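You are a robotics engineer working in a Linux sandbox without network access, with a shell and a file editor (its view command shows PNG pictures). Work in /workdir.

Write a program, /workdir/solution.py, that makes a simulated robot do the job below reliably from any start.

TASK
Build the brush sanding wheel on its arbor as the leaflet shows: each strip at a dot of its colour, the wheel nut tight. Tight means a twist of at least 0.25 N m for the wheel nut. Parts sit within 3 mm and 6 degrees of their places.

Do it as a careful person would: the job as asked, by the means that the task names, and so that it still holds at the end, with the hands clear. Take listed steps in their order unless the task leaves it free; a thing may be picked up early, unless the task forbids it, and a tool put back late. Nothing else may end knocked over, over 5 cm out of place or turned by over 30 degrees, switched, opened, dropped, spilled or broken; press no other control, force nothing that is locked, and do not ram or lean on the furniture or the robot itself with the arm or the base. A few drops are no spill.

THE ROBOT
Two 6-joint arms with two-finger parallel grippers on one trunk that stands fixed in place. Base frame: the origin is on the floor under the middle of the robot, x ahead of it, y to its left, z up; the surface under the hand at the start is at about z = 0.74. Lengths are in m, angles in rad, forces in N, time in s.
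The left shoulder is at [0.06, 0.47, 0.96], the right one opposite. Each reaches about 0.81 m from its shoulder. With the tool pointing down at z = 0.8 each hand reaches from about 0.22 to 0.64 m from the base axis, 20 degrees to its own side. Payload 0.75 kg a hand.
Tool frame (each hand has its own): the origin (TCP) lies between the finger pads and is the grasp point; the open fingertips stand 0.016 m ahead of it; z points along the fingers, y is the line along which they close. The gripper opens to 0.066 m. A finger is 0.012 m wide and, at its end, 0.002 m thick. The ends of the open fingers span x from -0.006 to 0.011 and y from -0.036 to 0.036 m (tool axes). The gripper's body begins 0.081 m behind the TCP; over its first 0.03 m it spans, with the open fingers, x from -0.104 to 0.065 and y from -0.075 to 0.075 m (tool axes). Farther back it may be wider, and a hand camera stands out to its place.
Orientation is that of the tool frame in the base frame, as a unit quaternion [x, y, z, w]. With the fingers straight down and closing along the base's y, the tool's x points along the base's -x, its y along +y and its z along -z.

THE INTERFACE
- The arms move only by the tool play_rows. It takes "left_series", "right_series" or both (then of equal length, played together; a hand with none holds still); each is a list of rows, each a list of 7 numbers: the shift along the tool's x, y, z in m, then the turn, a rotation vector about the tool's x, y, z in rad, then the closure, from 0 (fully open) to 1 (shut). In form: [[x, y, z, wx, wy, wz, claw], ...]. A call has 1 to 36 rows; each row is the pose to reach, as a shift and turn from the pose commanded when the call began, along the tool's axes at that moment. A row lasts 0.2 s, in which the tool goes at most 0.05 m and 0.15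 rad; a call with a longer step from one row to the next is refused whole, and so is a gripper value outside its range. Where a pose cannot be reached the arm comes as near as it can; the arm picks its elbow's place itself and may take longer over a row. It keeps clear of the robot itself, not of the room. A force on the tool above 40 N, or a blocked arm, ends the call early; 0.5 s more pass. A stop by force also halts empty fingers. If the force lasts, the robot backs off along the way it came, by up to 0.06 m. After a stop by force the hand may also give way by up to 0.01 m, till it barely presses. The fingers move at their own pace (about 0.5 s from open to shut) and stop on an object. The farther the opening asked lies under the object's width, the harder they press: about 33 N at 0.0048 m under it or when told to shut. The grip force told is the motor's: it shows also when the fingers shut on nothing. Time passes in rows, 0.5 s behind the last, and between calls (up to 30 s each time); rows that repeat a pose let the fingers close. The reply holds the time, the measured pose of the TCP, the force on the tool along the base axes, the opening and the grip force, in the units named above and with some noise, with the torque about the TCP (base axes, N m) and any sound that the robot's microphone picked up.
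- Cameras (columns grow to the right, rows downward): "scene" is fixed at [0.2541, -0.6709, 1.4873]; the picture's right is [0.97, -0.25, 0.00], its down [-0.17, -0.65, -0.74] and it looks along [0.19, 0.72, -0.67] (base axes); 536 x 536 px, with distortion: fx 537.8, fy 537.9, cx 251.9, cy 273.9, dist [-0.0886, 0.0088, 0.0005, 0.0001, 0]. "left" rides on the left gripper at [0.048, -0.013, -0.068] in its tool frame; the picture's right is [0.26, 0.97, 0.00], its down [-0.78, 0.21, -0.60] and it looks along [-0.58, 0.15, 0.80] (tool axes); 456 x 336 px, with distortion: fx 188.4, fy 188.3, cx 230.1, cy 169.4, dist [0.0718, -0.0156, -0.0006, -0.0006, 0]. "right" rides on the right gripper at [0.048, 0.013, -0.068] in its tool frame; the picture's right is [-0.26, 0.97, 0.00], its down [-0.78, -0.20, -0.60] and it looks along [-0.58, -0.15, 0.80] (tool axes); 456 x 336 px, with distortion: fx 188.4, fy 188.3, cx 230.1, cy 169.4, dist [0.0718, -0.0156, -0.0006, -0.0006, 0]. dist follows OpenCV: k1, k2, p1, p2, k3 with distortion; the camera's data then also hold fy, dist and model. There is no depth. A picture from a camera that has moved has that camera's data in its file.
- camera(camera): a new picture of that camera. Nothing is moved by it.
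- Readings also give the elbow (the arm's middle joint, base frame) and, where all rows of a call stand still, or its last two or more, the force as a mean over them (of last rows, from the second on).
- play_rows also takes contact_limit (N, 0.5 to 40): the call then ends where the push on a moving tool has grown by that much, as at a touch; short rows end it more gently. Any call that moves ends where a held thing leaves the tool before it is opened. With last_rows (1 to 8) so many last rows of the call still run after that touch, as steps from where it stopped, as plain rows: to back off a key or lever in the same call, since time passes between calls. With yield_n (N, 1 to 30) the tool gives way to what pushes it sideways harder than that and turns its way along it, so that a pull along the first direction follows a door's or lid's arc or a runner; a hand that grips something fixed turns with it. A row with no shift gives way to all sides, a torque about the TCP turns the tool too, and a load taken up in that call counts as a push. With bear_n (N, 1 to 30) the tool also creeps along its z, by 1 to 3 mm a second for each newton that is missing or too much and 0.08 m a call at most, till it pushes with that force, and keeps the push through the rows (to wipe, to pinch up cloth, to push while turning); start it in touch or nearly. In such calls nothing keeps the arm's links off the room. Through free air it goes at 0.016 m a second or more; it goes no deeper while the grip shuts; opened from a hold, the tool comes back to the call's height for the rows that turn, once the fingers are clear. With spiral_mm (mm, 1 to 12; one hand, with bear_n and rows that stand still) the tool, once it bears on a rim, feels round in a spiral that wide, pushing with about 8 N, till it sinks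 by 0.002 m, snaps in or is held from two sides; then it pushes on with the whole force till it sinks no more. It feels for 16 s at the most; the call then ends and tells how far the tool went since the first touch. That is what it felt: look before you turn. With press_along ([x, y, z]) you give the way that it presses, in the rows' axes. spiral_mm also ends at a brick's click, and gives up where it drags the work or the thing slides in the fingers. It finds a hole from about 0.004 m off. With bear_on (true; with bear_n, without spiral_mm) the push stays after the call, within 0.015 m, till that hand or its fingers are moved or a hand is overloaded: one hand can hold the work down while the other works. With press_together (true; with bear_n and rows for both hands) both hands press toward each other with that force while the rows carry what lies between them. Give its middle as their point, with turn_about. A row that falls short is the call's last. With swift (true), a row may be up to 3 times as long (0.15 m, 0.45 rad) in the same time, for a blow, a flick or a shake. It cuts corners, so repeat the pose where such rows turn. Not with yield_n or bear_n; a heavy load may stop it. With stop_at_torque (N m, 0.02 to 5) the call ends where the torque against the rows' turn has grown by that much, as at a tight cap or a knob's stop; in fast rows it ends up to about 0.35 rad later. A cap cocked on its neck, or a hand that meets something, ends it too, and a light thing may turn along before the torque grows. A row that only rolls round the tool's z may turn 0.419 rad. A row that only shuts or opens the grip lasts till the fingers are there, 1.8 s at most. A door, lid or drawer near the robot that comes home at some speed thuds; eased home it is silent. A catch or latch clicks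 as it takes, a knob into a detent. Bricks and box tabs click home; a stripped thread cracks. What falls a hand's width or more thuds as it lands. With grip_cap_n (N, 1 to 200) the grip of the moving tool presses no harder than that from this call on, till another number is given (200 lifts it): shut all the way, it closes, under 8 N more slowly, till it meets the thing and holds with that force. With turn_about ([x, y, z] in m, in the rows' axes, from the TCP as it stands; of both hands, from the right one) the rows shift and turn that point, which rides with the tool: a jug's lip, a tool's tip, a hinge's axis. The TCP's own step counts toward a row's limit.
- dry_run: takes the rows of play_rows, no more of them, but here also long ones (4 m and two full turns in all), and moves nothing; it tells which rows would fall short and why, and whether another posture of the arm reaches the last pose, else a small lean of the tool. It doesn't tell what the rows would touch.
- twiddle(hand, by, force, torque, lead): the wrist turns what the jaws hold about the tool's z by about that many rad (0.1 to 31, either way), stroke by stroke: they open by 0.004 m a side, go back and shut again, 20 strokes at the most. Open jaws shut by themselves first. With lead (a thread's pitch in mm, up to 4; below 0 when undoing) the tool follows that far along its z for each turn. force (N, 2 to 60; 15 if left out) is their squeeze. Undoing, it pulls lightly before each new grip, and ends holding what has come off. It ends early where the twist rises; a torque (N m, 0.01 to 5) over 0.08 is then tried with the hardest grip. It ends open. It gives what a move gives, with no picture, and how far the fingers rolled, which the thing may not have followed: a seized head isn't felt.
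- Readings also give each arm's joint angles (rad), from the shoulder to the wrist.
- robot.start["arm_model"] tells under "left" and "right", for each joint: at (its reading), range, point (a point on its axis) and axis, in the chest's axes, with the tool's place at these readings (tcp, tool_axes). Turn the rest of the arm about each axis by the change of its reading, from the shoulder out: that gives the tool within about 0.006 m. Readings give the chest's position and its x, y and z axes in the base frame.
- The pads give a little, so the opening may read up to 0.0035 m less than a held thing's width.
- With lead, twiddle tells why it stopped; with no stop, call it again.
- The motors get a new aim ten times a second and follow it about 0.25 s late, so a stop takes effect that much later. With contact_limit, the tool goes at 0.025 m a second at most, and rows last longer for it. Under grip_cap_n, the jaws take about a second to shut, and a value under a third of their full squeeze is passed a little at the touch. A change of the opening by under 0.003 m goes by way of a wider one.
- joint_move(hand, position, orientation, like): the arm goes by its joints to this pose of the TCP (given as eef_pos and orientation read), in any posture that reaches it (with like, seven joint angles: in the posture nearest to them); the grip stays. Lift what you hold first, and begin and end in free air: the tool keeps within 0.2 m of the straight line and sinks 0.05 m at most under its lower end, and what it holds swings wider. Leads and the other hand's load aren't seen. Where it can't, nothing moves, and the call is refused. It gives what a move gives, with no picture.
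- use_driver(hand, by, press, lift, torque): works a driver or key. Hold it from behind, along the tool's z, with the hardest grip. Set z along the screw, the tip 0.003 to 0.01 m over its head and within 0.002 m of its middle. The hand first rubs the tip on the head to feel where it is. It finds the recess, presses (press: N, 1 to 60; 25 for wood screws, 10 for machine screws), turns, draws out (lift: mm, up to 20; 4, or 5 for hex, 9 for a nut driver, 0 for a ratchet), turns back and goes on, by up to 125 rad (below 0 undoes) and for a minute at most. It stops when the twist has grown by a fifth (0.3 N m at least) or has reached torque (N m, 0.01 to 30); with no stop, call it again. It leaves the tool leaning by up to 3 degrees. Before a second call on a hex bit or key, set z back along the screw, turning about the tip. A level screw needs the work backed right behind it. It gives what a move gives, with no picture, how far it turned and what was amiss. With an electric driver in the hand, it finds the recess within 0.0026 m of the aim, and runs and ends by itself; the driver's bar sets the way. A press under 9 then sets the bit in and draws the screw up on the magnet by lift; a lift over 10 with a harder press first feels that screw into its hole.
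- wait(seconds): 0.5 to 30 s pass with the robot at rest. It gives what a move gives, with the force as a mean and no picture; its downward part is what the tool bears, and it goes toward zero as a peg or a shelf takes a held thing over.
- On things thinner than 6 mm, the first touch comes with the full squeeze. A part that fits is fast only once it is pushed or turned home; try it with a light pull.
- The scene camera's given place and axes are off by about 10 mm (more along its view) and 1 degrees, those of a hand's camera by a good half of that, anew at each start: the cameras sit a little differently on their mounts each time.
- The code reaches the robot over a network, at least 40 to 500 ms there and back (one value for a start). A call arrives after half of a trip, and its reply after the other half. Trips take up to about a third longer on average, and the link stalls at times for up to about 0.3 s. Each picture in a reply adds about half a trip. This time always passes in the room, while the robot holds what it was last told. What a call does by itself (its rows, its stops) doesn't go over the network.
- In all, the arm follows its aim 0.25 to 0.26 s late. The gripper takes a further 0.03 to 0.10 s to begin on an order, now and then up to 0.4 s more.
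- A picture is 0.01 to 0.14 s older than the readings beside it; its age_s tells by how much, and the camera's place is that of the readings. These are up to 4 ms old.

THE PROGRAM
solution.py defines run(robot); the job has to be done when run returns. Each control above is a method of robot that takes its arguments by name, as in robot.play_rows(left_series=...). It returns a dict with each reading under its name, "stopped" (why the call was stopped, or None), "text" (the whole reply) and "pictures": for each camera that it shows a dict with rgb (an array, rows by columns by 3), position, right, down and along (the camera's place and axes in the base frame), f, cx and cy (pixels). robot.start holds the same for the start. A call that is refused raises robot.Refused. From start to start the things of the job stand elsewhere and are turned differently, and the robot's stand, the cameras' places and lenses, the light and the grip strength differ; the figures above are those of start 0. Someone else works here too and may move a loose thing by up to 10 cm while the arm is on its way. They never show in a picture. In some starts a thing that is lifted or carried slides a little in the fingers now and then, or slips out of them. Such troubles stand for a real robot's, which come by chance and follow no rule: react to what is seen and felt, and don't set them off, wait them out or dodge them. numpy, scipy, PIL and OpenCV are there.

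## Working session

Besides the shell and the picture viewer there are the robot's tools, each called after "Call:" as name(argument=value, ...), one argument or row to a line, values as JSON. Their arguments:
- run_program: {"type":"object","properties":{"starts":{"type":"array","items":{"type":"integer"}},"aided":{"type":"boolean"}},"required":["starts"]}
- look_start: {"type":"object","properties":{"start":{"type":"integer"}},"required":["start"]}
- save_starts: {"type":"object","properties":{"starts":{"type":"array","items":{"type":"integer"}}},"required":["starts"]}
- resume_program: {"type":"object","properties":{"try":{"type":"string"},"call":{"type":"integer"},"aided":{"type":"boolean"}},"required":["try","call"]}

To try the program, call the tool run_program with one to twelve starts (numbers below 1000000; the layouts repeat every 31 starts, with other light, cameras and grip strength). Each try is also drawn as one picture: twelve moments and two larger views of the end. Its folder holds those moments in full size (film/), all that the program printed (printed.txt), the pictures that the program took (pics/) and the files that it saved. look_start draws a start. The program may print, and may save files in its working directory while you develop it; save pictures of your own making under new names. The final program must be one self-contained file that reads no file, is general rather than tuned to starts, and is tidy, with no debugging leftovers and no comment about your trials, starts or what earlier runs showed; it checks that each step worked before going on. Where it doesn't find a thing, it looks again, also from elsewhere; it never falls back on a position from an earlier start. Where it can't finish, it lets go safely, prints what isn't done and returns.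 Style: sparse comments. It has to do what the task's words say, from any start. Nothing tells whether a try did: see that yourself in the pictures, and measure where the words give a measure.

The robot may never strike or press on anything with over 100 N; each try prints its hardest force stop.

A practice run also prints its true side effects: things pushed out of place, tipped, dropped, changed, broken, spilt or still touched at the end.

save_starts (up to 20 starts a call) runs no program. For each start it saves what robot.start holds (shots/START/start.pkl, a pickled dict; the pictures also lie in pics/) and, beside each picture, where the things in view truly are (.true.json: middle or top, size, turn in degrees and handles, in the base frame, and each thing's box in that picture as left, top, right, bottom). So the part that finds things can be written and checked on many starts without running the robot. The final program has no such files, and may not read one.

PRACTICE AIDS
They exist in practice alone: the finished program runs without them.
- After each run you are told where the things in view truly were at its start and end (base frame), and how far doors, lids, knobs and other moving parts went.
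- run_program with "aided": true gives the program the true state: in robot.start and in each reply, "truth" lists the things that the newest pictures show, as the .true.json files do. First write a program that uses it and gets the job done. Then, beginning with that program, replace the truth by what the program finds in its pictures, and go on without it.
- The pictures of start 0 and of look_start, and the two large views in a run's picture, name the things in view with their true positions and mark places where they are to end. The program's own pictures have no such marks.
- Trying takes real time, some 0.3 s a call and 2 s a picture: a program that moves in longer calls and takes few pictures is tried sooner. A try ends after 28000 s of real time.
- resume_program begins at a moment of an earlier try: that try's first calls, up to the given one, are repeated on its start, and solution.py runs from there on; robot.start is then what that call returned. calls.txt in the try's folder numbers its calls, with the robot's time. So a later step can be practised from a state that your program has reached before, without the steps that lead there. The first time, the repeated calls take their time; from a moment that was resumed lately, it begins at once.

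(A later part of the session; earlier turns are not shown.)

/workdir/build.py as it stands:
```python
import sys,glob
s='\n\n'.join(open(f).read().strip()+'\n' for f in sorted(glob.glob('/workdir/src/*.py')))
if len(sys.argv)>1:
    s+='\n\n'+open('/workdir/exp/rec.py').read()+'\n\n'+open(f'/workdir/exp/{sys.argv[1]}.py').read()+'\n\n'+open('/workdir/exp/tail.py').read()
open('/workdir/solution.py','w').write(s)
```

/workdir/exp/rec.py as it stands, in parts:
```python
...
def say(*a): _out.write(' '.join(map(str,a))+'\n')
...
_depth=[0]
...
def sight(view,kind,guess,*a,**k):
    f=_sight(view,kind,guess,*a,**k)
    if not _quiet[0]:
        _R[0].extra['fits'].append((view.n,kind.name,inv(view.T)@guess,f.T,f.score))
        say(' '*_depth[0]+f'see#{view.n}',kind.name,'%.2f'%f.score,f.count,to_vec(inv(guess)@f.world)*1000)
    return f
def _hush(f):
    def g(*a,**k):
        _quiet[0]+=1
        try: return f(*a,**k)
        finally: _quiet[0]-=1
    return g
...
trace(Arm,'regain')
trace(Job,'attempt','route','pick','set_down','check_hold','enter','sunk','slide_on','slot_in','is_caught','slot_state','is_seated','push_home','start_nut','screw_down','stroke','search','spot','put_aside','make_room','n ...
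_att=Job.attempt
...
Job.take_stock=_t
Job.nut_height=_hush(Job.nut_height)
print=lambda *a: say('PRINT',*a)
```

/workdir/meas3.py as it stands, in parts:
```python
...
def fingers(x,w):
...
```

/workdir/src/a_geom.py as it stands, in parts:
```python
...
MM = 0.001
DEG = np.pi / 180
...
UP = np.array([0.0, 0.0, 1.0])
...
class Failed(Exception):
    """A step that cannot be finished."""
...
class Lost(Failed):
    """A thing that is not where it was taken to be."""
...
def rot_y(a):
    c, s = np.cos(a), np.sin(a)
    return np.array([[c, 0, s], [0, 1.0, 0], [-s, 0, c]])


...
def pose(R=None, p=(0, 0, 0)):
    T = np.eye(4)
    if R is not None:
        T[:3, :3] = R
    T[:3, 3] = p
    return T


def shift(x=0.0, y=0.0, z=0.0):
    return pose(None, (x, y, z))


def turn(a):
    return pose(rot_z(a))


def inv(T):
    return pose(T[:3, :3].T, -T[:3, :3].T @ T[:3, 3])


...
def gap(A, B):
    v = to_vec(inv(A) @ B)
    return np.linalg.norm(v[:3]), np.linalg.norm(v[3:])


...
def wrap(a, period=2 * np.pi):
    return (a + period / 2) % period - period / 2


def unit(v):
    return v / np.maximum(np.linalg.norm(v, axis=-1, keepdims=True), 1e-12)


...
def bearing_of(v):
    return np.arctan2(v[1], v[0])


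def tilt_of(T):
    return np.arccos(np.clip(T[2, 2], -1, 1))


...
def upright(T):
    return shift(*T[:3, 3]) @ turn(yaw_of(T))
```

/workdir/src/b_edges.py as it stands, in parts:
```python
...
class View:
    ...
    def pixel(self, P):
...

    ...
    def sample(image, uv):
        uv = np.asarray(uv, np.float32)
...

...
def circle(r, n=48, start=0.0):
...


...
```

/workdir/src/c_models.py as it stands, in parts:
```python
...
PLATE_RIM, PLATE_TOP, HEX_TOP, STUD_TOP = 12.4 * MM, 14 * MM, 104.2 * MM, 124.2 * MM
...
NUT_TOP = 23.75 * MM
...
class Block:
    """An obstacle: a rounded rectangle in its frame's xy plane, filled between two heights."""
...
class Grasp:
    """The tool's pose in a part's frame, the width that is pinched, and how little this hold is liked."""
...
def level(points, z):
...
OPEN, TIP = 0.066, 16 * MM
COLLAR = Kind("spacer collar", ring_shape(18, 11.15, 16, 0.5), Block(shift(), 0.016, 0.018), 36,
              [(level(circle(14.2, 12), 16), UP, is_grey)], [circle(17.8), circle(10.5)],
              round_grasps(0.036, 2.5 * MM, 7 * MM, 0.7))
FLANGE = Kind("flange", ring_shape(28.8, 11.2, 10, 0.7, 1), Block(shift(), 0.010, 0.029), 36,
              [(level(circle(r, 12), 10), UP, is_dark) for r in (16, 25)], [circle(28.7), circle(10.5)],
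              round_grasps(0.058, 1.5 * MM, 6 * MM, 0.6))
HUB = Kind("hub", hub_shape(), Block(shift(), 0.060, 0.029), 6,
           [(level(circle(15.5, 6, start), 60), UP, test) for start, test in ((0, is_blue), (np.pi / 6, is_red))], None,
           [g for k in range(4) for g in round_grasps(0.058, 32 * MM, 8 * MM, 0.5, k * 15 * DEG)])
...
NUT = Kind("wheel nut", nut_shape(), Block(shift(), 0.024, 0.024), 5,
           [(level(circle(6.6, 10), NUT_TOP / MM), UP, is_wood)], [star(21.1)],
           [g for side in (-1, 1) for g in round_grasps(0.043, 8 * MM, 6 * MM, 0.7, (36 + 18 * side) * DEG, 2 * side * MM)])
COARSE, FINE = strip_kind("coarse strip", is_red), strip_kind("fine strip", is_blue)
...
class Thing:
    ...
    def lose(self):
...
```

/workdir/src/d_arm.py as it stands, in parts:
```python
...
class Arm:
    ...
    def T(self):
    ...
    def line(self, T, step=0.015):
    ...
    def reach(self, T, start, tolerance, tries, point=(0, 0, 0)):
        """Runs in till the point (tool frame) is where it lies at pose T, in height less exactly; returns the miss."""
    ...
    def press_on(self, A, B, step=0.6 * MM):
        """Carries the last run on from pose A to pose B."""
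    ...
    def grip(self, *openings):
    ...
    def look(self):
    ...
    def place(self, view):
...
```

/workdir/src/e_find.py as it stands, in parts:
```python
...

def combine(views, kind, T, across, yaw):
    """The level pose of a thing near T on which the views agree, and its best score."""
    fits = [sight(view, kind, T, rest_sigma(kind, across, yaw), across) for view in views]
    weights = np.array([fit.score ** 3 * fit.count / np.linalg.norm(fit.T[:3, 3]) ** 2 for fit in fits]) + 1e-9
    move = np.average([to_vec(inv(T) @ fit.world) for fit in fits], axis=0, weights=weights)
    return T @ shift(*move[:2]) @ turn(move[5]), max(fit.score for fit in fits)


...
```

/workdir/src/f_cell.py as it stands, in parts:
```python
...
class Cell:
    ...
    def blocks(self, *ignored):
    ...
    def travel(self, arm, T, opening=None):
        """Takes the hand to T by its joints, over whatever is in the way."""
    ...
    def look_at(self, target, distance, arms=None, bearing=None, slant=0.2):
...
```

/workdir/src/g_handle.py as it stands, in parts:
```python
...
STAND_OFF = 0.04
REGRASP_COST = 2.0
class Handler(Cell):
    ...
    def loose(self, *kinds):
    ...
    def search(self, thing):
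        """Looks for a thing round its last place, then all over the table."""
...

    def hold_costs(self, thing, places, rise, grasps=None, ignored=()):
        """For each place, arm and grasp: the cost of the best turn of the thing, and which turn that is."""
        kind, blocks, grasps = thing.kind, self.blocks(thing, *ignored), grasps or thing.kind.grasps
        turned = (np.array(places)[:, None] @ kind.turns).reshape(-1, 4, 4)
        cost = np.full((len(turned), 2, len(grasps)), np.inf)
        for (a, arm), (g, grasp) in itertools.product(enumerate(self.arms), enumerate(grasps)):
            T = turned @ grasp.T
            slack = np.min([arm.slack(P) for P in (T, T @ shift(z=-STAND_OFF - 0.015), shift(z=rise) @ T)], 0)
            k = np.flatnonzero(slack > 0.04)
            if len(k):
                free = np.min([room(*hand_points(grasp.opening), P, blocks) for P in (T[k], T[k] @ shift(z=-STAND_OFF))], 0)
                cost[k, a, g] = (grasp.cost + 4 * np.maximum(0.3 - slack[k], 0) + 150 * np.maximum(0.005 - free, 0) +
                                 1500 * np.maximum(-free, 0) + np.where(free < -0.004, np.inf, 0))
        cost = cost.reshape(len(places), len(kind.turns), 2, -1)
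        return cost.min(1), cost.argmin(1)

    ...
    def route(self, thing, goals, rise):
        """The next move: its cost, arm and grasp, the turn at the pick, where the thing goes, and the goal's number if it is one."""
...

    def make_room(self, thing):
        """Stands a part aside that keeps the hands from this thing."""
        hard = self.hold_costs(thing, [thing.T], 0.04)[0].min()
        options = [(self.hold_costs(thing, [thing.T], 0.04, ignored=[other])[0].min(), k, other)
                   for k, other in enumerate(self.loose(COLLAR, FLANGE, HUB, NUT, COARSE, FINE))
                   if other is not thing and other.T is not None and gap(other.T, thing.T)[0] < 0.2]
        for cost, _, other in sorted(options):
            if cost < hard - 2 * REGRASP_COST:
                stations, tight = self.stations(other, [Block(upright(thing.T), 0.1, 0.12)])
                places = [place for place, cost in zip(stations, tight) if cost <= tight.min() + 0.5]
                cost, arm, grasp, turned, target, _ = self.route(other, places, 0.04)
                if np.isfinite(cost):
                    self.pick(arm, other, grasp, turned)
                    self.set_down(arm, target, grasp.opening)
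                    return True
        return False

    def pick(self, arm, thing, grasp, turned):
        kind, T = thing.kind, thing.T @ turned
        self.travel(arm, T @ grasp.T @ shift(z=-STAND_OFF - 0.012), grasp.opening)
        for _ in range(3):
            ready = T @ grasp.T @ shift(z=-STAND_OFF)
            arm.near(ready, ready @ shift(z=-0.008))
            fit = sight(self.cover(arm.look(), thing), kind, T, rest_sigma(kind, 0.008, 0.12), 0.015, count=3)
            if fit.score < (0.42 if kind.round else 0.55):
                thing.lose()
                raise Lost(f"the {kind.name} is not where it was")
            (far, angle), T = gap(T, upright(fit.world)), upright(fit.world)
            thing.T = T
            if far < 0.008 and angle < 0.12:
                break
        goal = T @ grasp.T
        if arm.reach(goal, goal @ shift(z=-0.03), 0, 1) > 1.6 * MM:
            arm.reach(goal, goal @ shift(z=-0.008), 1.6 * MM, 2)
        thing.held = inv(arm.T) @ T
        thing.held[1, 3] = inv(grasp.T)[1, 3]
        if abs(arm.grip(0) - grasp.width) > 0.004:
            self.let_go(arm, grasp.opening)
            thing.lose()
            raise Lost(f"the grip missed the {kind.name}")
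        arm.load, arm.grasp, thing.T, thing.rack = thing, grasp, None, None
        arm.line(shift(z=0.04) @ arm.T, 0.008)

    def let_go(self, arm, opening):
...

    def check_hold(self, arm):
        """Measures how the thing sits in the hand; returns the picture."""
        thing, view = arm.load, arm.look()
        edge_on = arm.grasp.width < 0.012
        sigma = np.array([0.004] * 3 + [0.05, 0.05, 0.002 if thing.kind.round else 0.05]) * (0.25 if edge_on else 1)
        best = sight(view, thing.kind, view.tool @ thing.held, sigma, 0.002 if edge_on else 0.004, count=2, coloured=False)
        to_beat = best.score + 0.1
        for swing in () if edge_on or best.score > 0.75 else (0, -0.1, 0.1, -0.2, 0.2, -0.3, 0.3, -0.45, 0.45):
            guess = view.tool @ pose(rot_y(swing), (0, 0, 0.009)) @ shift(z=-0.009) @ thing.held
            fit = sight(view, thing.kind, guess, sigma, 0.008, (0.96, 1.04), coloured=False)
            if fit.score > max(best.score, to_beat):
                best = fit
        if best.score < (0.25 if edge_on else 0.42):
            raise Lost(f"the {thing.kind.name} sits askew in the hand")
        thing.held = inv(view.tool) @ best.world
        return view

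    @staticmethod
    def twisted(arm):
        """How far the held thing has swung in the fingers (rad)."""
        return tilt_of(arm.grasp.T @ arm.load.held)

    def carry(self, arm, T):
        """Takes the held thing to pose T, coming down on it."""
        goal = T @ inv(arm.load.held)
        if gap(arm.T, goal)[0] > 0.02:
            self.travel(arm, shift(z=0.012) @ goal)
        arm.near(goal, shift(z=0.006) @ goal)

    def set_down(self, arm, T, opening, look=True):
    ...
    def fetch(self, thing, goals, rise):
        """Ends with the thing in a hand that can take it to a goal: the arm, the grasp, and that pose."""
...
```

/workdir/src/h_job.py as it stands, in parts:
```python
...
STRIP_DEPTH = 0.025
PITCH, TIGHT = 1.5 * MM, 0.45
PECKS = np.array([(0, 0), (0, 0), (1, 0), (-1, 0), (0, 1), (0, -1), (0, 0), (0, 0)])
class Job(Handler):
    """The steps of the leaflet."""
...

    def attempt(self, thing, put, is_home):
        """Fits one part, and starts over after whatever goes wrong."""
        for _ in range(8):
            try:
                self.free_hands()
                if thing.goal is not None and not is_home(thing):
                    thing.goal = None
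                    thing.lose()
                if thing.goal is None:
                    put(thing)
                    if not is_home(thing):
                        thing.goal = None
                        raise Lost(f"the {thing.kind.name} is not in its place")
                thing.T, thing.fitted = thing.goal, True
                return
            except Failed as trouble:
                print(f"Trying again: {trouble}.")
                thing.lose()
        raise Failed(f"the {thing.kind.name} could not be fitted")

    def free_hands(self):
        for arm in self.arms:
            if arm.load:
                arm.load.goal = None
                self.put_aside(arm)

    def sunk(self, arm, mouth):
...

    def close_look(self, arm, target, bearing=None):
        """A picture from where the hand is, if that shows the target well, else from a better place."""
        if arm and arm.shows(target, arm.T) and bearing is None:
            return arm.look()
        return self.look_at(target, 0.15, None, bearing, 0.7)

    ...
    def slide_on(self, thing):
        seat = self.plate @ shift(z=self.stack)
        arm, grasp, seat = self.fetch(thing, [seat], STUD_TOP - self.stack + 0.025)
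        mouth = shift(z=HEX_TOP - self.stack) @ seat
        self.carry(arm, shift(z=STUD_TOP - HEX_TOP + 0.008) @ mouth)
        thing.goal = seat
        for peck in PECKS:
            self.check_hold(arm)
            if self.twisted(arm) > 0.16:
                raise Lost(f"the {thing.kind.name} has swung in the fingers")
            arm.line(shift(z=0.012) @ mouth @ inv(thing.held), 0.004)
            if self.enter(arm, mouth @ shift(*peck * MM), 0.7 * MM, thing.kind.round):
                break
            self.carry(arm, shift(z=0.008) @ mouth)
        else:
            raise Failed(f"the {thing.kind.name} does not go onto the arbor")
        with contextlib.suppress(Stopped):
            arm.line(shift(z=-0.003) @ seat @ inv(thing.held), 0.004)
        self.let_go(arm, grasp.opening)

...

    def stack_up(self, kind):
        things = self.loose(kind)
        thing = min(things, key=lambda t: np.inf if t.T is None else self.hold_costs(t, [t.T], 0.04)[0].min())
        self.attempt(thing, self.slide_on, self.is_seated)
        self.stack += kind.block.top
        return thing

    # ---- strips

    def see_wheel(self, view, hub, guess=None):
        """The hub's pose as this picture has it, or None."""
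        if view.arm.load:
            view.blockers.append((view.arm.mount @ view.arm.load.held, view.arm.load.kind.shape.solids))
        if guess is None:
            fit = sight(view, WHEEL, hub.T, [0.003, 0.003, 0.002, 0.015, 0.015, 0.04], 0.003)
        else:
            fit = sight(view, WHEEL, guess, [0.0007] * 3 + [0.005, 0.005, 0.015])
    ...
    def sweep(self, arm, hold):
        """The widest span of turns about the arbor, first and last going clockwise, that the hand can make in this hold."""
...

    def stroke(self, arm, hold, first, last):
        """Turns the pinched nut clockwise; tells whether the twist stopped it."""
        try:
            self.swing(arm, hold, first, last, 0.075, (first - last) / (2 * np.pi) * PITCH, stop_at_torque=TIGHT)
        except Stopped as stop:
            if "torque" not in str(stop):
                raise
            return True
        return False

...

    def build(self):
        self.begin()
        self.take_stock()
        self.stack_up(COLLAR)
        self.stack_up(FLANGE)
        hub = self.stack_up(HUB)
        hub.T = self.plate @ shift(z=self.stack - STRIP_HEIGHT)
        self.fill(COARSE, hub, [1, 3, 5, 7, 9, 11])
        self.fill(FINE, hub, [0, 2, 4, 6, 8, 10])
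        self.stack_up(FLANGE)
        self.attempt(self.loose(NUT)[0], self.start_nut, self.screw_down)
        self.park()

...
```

```bash
cd /workdir && python3 - <<'E'
s=open('src/h_job.py').read()
old=s[s.index('    def attempt(self'):s.index('    def free_hands')]
new='''    def insist(self, step, thing):
        """Does a step with a thing, and starts over after whatever goes wrong."""
        for _ in range(8):
            try:
                self.free_hands()
                return step(thing)
            except Failed as trouble:
                print(f"Trying again: {trouble}.")
                thing.lose()
        raise Failed(f"the {thing.kind.name} could not be fitted")

    def attempt(self, thing, put, is_home):
        """Fits one part, and goes on only when it is seen in its place."""
        def fit(thing):
            if thing.goal is None or not is_home(thing):
                thing.goal = None
                put(thing)
                if not is_home(thing):
                    thing.goal = None
                    raise Lost(f"the {thing.kind.name} is not in its place")
            thing.T, thing.fitted = thing.goal, True

        self.insist(fit, thing)

'''
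s=s.replace(old,new)
s=s.replace('''    # ---- strips
''','''    def keep_handy(self, thing):
        """Stands a part aside if the full wheel would keep the hands from it."""
        wheel = Block(self.plate, HEX_TOP, 0.088, bottom=0.03)
        if thing.T is None:
            self.search(thing)
        if self.hold_costs(thing, [thing.T], 0.04, added=[wheel])[0].min() > 3:
            self.move_aside(thing, wheel)

    # ---- strips
''')
old=s[s.index('    def stroke(self'):s.index('    def build(self')]
new='''    def stroke(self, arm, hold, first, last, torque=TIGHT):
        """Turns the pinched nut clockwise; tells whether the twist stopped it."""
        try:
            self.swing(arm, hold, first, last, 0.075, (first - last) / (2 * np.pi) * PITCH, stop_at_torque=torque)
        except Stopped as stop:
            if "torque" not in str(stop):
                raise
            return True
        return False

    def swing_back(self, arm, hold, first):
        now = first - wrap(first + bearing_of(-hold[:3, 2]) - bearing_of(-arm.T[:3, 2]) - 1) - 1
        self.swing(arm, hold, now, first, 0.12)

    def start_nut(self, nut):
        top = shift(*self.plate[:3, 3]) @ shift(z=STUD_TOP)
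        arm, _, _ = self.fetch(nut, [top, top @ turn(18 * DEG)], 0.03)
        first, last = self.sweep(arm, shift(z=STUD_TOP) @ inv(nut.held))
        mouth = top @ turn(first)
        nut.goal = shift(z=self.stack - STUD_TOP) @ top
        for peck in PECKS:
            self.carry(arm, shift(z=0.012) @ mouth)
            self.check_hold(arm)
            goal = mouth @ shift(*1.5 * MM * peck) @ inv(nut.held)
            arm.reach(shift(z=0.005) @ goal, shift(z=0.011) @ goal, 0.8 * MM, 5, nut.held[:3, 3])
            arm.press_on(shift(z=0.005) @ goal, shift(z=-0.008) @ goal)
            self.stroke(arm, shift(z=STUD_TOP - 0.008) @ inv(nut.held), first, last)
            if self.sunk(arm, mouth) > 2.5 * MM:
                return self.let_go(arm, OPEN)
            self.swing_back(arm, shift(z=STUD_TOP) @ inv(nut.held), first)
        raise Failed("the wheel nut does not go onto the stud")

    def screw_down(self, nut):
        """Turns a nut that sits on the stud till it is tight; tells whether it was there."""
        axis, span = self.plate[:3, 3], (self.stack - 0.006, STUD_TOP + 0.004)
        for bearing in (None, 0.8 * np.pi, 1.2 * np.pi):
            height = nut_height(self.close_look(self.working, axis + (STUD_TOP + 0.01) * UP, bearing, 1.0), axis, span, 0.04)
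            if height is not None:
                break
        else:
            return False
        pinches = [Grasp(np.array([-0.006, 0, 0.011]), 0, lean * DEG, 0.043).T for lean in (30, 35, 40, 45)]
        arm, pinch = max(itertools.product(self.arms, pinches), key=lambda o: -np.diff(self.sweep(o[0], shift(z=height) @ o[1]))[0])
        first, last = self.sweep(arm, shift(z=height) @ pinch)
        last = max(last, first - 2.5)
        start = shift(*axis) @ shift(z=height) @ turn(first) @ pinch
        self.travel(arm, start @ shift(z=-STAND_OFF), OPEN)
        arm.line(start, 0.005)
        stops, mark, turned = 0, height, 0.0
        while stops < 2 and turned < 8 * np.pi:
            hold = shift(z=height) @ pinch
            if not 0.038 < arm.grip(0) < 0.05:
                self.let_go(arm, OPEN)
                raise Lost("the grip missed the nut")
            stopped = self.stroke(arm, shift(z=-0.003) @ hold, first, last, TIGHT if turned < 5 * np.pi else JUST_TIGHT)
            arm.grip(0.05, OPEN)
            self.swing_back(arm, hold, first)
            height = (height + 3 * (nut_height(arm.look(), axis, span, 0.025) or height)) / 4
            stops = stops + 1 if stopped and height < self.stack + 2 * MM else 0
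            mark, turned = (height, 0.0) if height < mark - MM else (mark, turned + first - last)
        arm.line(arm.T @ shift(z=-STAND_OFF), 0.01)
        if stops < 2:
            raise Failed("the wheel nut does not run down the thread" if height > self.stack + 2 * MM else
                         "the wheel nut does not get tight")
        return True

'''
s=s.replace(old,new)
s=s.replace("PITCH, TIGHT = 1.5 * MM, 0.45","PITCH, TIGHT, JUST_TIGHT = 1.5 * MM, 0.45, 0.3")
s=s.replace("def close_look(self, arm, target, bearing=None):","def close_look(self, arm, target, bearing=None, slant=0.7):").replace("return self.look_at(target, 0.15, None, bearing, 0.7)","return self.look_at(target, 0.15, None, bearing, slant)")
s=s.replace('''        self.stack_up(FLANGE)
        hub =''','''        self.stack_up(FLANGE)
        for thing in self.loose(FLANGE, NUT):
            self.insist(self.keep_handy, thing)
        hub =''')
s=s.replace('''            if self.twisted(arm) > 0.16:
                raise Lost(f"the {thing.kind.name} has swung in the fingers")
''','')
open('src/h_job.py','w').write(s)

s=open('src/e_find.py').read()
s=s.replace('''def combine(views''','''def nut_height(view, axis, span, floor):
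    """How high the nut's foot stands over the given point, told by its brass bush; None if that shows less than floor."""
    rgb = view.soft / view.white
    yellow = ((rgb[..., :2].min(2) - rgb[..., 2]) / (rgb.sum(2) + 0.3)).astype(np.float32)
    side = unit(np.cross(UP, axis - view.T[:3, 3]))
    places = np.array([d * side + h * UP for d in np.arange(-3, 3.1, 0.5) * MM for h in np.arange(*span, 0.25 * MM)])
    bush, knob = (view.sample(yellow, view.pixel(axis + places[:, None] + level(circle(r * MM, 24), NUT_TOP))) for r in (6.5, 13))
    score = bush.mean(1) - np.abs(knob).mean(1)
    return places[score.argmax(), 2] if score.max() > floor else None


def combine(views''')
open('src/e_find.py','w').write(s)

s=open('src/g_handle.py').read()
s=s.replace("grasps=None, ignored=()):","grasps=None, ignored=(), added=()):").replace("kind, blocks, grasps = thing.kind, self.blocks(thing, *ignored), grasps or thing.kind.grasps","kind, blocks, grasps = thing.kind, self.blocks(thing, *ignored) + list(added), grasps or thing.kind.grasps")
old=s[s.index('    def make_room'):s.index('    def pick(self')]
new='''    def move_aside(self, thing, shunned):
        """Stands a part at a free place away from the shunned block; tells whether there was a way."""
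        stations, tight = self.stations(thing, [shunned])
        places = [place for place, cost in zip(stations, tight) if cost <= tight.min() + 0.5]
        cost, arm, grasp, turned, target, _ = self.route(thing, places, 0.04)
        if np.isfinite(cost):
            self.pick(arm, thing, grasp, turned)
            self.set_down(arm, target, grasp.opening)
        return np.isfinite(cost)

    def make_room(self, thing):
        """Stands a part aside that keeps the hands from this thing."""
        hard = self.hold_costs(thing, [thing.T], 0.04)[0].min()
        options = [(self.hold_costs(thing, [thing.T], 0.04, ignored=[other])[0].min(), k, other)
                   for k, other in enumerate(self.loose(COLLAR, FLANGE, HUB, NUT, COARSE, FINE))
                   if other is not thing and other.T is not None and gap(other.T, thing.T)[0] < 0.2]
        return any(cost < hard - 2 * REGRASP_COST and self.move_aside(other, Block(upright(thing.T), 0.1, 0.12))
                   for cost, _, other in sorted(options))

'''
s=s.replace(old,new)
s=s.replace("if fit.score < (0.42 if kind.round else 0.55):","if fit.score < (0.42 if kind.round else 0.5):")
old=s[s.index('    def check_hold'):s.index('    def carry')]
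new='''    def check_hold(self, arm):
        """Measures how the thing sits in the hand; returns the picture."""
        thing, view = arm.load, arm.look()
        edge_on = arm.grasp.width < 0.012
        sigma = np.array([0.004] * 3 + [0.05, 0.05, 0.002 if thing.kind.round else 0.05]) * (0.25 if edge_on else 1)
        best = max((sight(view, thing.kind, view.tool @ thing.held @ turn(yaw), sigma, 0.002 if edge_on else 0.004, count=2,
                          coloured=False) for yaw in ((0, -0.15, 0.15, -0.3, 0.3) if thing.kind is NUT else (0,))),
                   key=lambda fit: fit.score)
        to_beat = best.score + 0.1
        for swing in () if edge_on or best.score > 0.75 else (0, -0.1, 0.1, -0.2, 0.2, -0.3, 0.3, -0.45, 0.45):
            guess = view.tool @ pose(rot_y(swing), (0, 0, 0.009)) @ shift(z=-0.009) @ thing.held
            fit = sight(view, thing.kind, guess, sigma, 0.008, (0.96, 1.04), coloured=False)
            if fit.score > max(best.score, to_beat):
                best = fit
        if best.score < (0.25 if edge_on else 0.42):
            raise Lost(f"the {thing.kind.name} sits askew in the hand")
        thing.held = inv(view.tool) @ best.world
        return view

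    def check_square(self, arm):
        """As check_hold, for a thing that must not have swung in the fingers."""
        self.check_hold(arm)
        if tilt_of(arm.grasp.T @ arm.load.held) > 0.16:
            raise Lost(f"the {arm.load.kind.name} has swung in the fingers")

'''
s=s.replace(old,new)
open('src/g_handle.py','w').write(s)
s=open('src/h_job.py').read()
s=s.replace('''        for peck in PECKS:
            self.check_hold(arm)
''','''        for peck in PECKS:
            self.check_square(arm)
''').replace('''            self.carry(arm, shift(z=0.012) @ mouth)
            self.check_hold(arm)
''','''            self.carry(arm, shift(z=0.012) @ mouth)
            self.check_square(arm)
''')
open('src/h_job.py','w').write(s)
s=open('exp/rec.py').read()
s=s.replace("Job.nut_height=_hush(Job.nut_height)","""_nh=nut_height
def nut_height(*a):
    h=_nh(*a); say(' '*_depth[0]+'nut height',h and round(h*1000,1)); return h""").replace("'make_room','nut_height')","'make_room','move_aside')")
open('exp/rec.py','w').write(s)
E
python3 build.py full && python3 mock2.py 14 && tail -25 /tmp/x_start14/out.txt | cut -c1-150; grep -c . /tmp/x_start14/out.txt; grep move_aside /tmp/x_start14/out.txt
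```

```text
  >route wheel nut . 0.03 @618 t1476
   = (0.9724 right g(17,40) [0.0 0.0 0.0 -144] [532.8 32.9 864.6 -144] 0)
  >pick right wheel nut g(17,40) [0.0 0.0 0.0 -144] @618 t1476
   see#140 wheel nut 1.00 100 [0. 0. 0. 0. 0. 0.]
   miss [0. 0. 0.]
  >check_hold right @626 t1495
   see#141 wheel nut 1.00 100 [0. 0. 0. 0. 0. 0.]
   see#141 wheel nut 1.00 100 [0. 0. 0. 0. 0. 0.]
   see#141 wheel nut 1.00 100 [0. 0. 0. 0. 0. 0.]
   see#141 wheel nut 1.00 100 [0. 0. 0. 0. 0. 0.]
   see#141 wheel nut 1.00 100 [0. 0. 0. 0. 0. 0.]
  miss [0. 0. 0.]
  >stroke right [4.7 -0.6 139.5 -162] -2.046 -3.198 @629 t1505
   = False
  >sunk right [532.8 32.9 864.6 -117] @630 t1509
   = 0.008275
 >screw_down wheel nut @632 t1512
  nut height None
  nut height None
  nut height None
  = False
PRINT Trying again: the wheel nut is not in its place.
 ! Failed the wheel nut could not be fitted
PRINT Not finished: the wheel nut could not be fitted. Still to be fitted: wheel nut.
real 82 cpu 82 robot 1532.1999999999975
638
```

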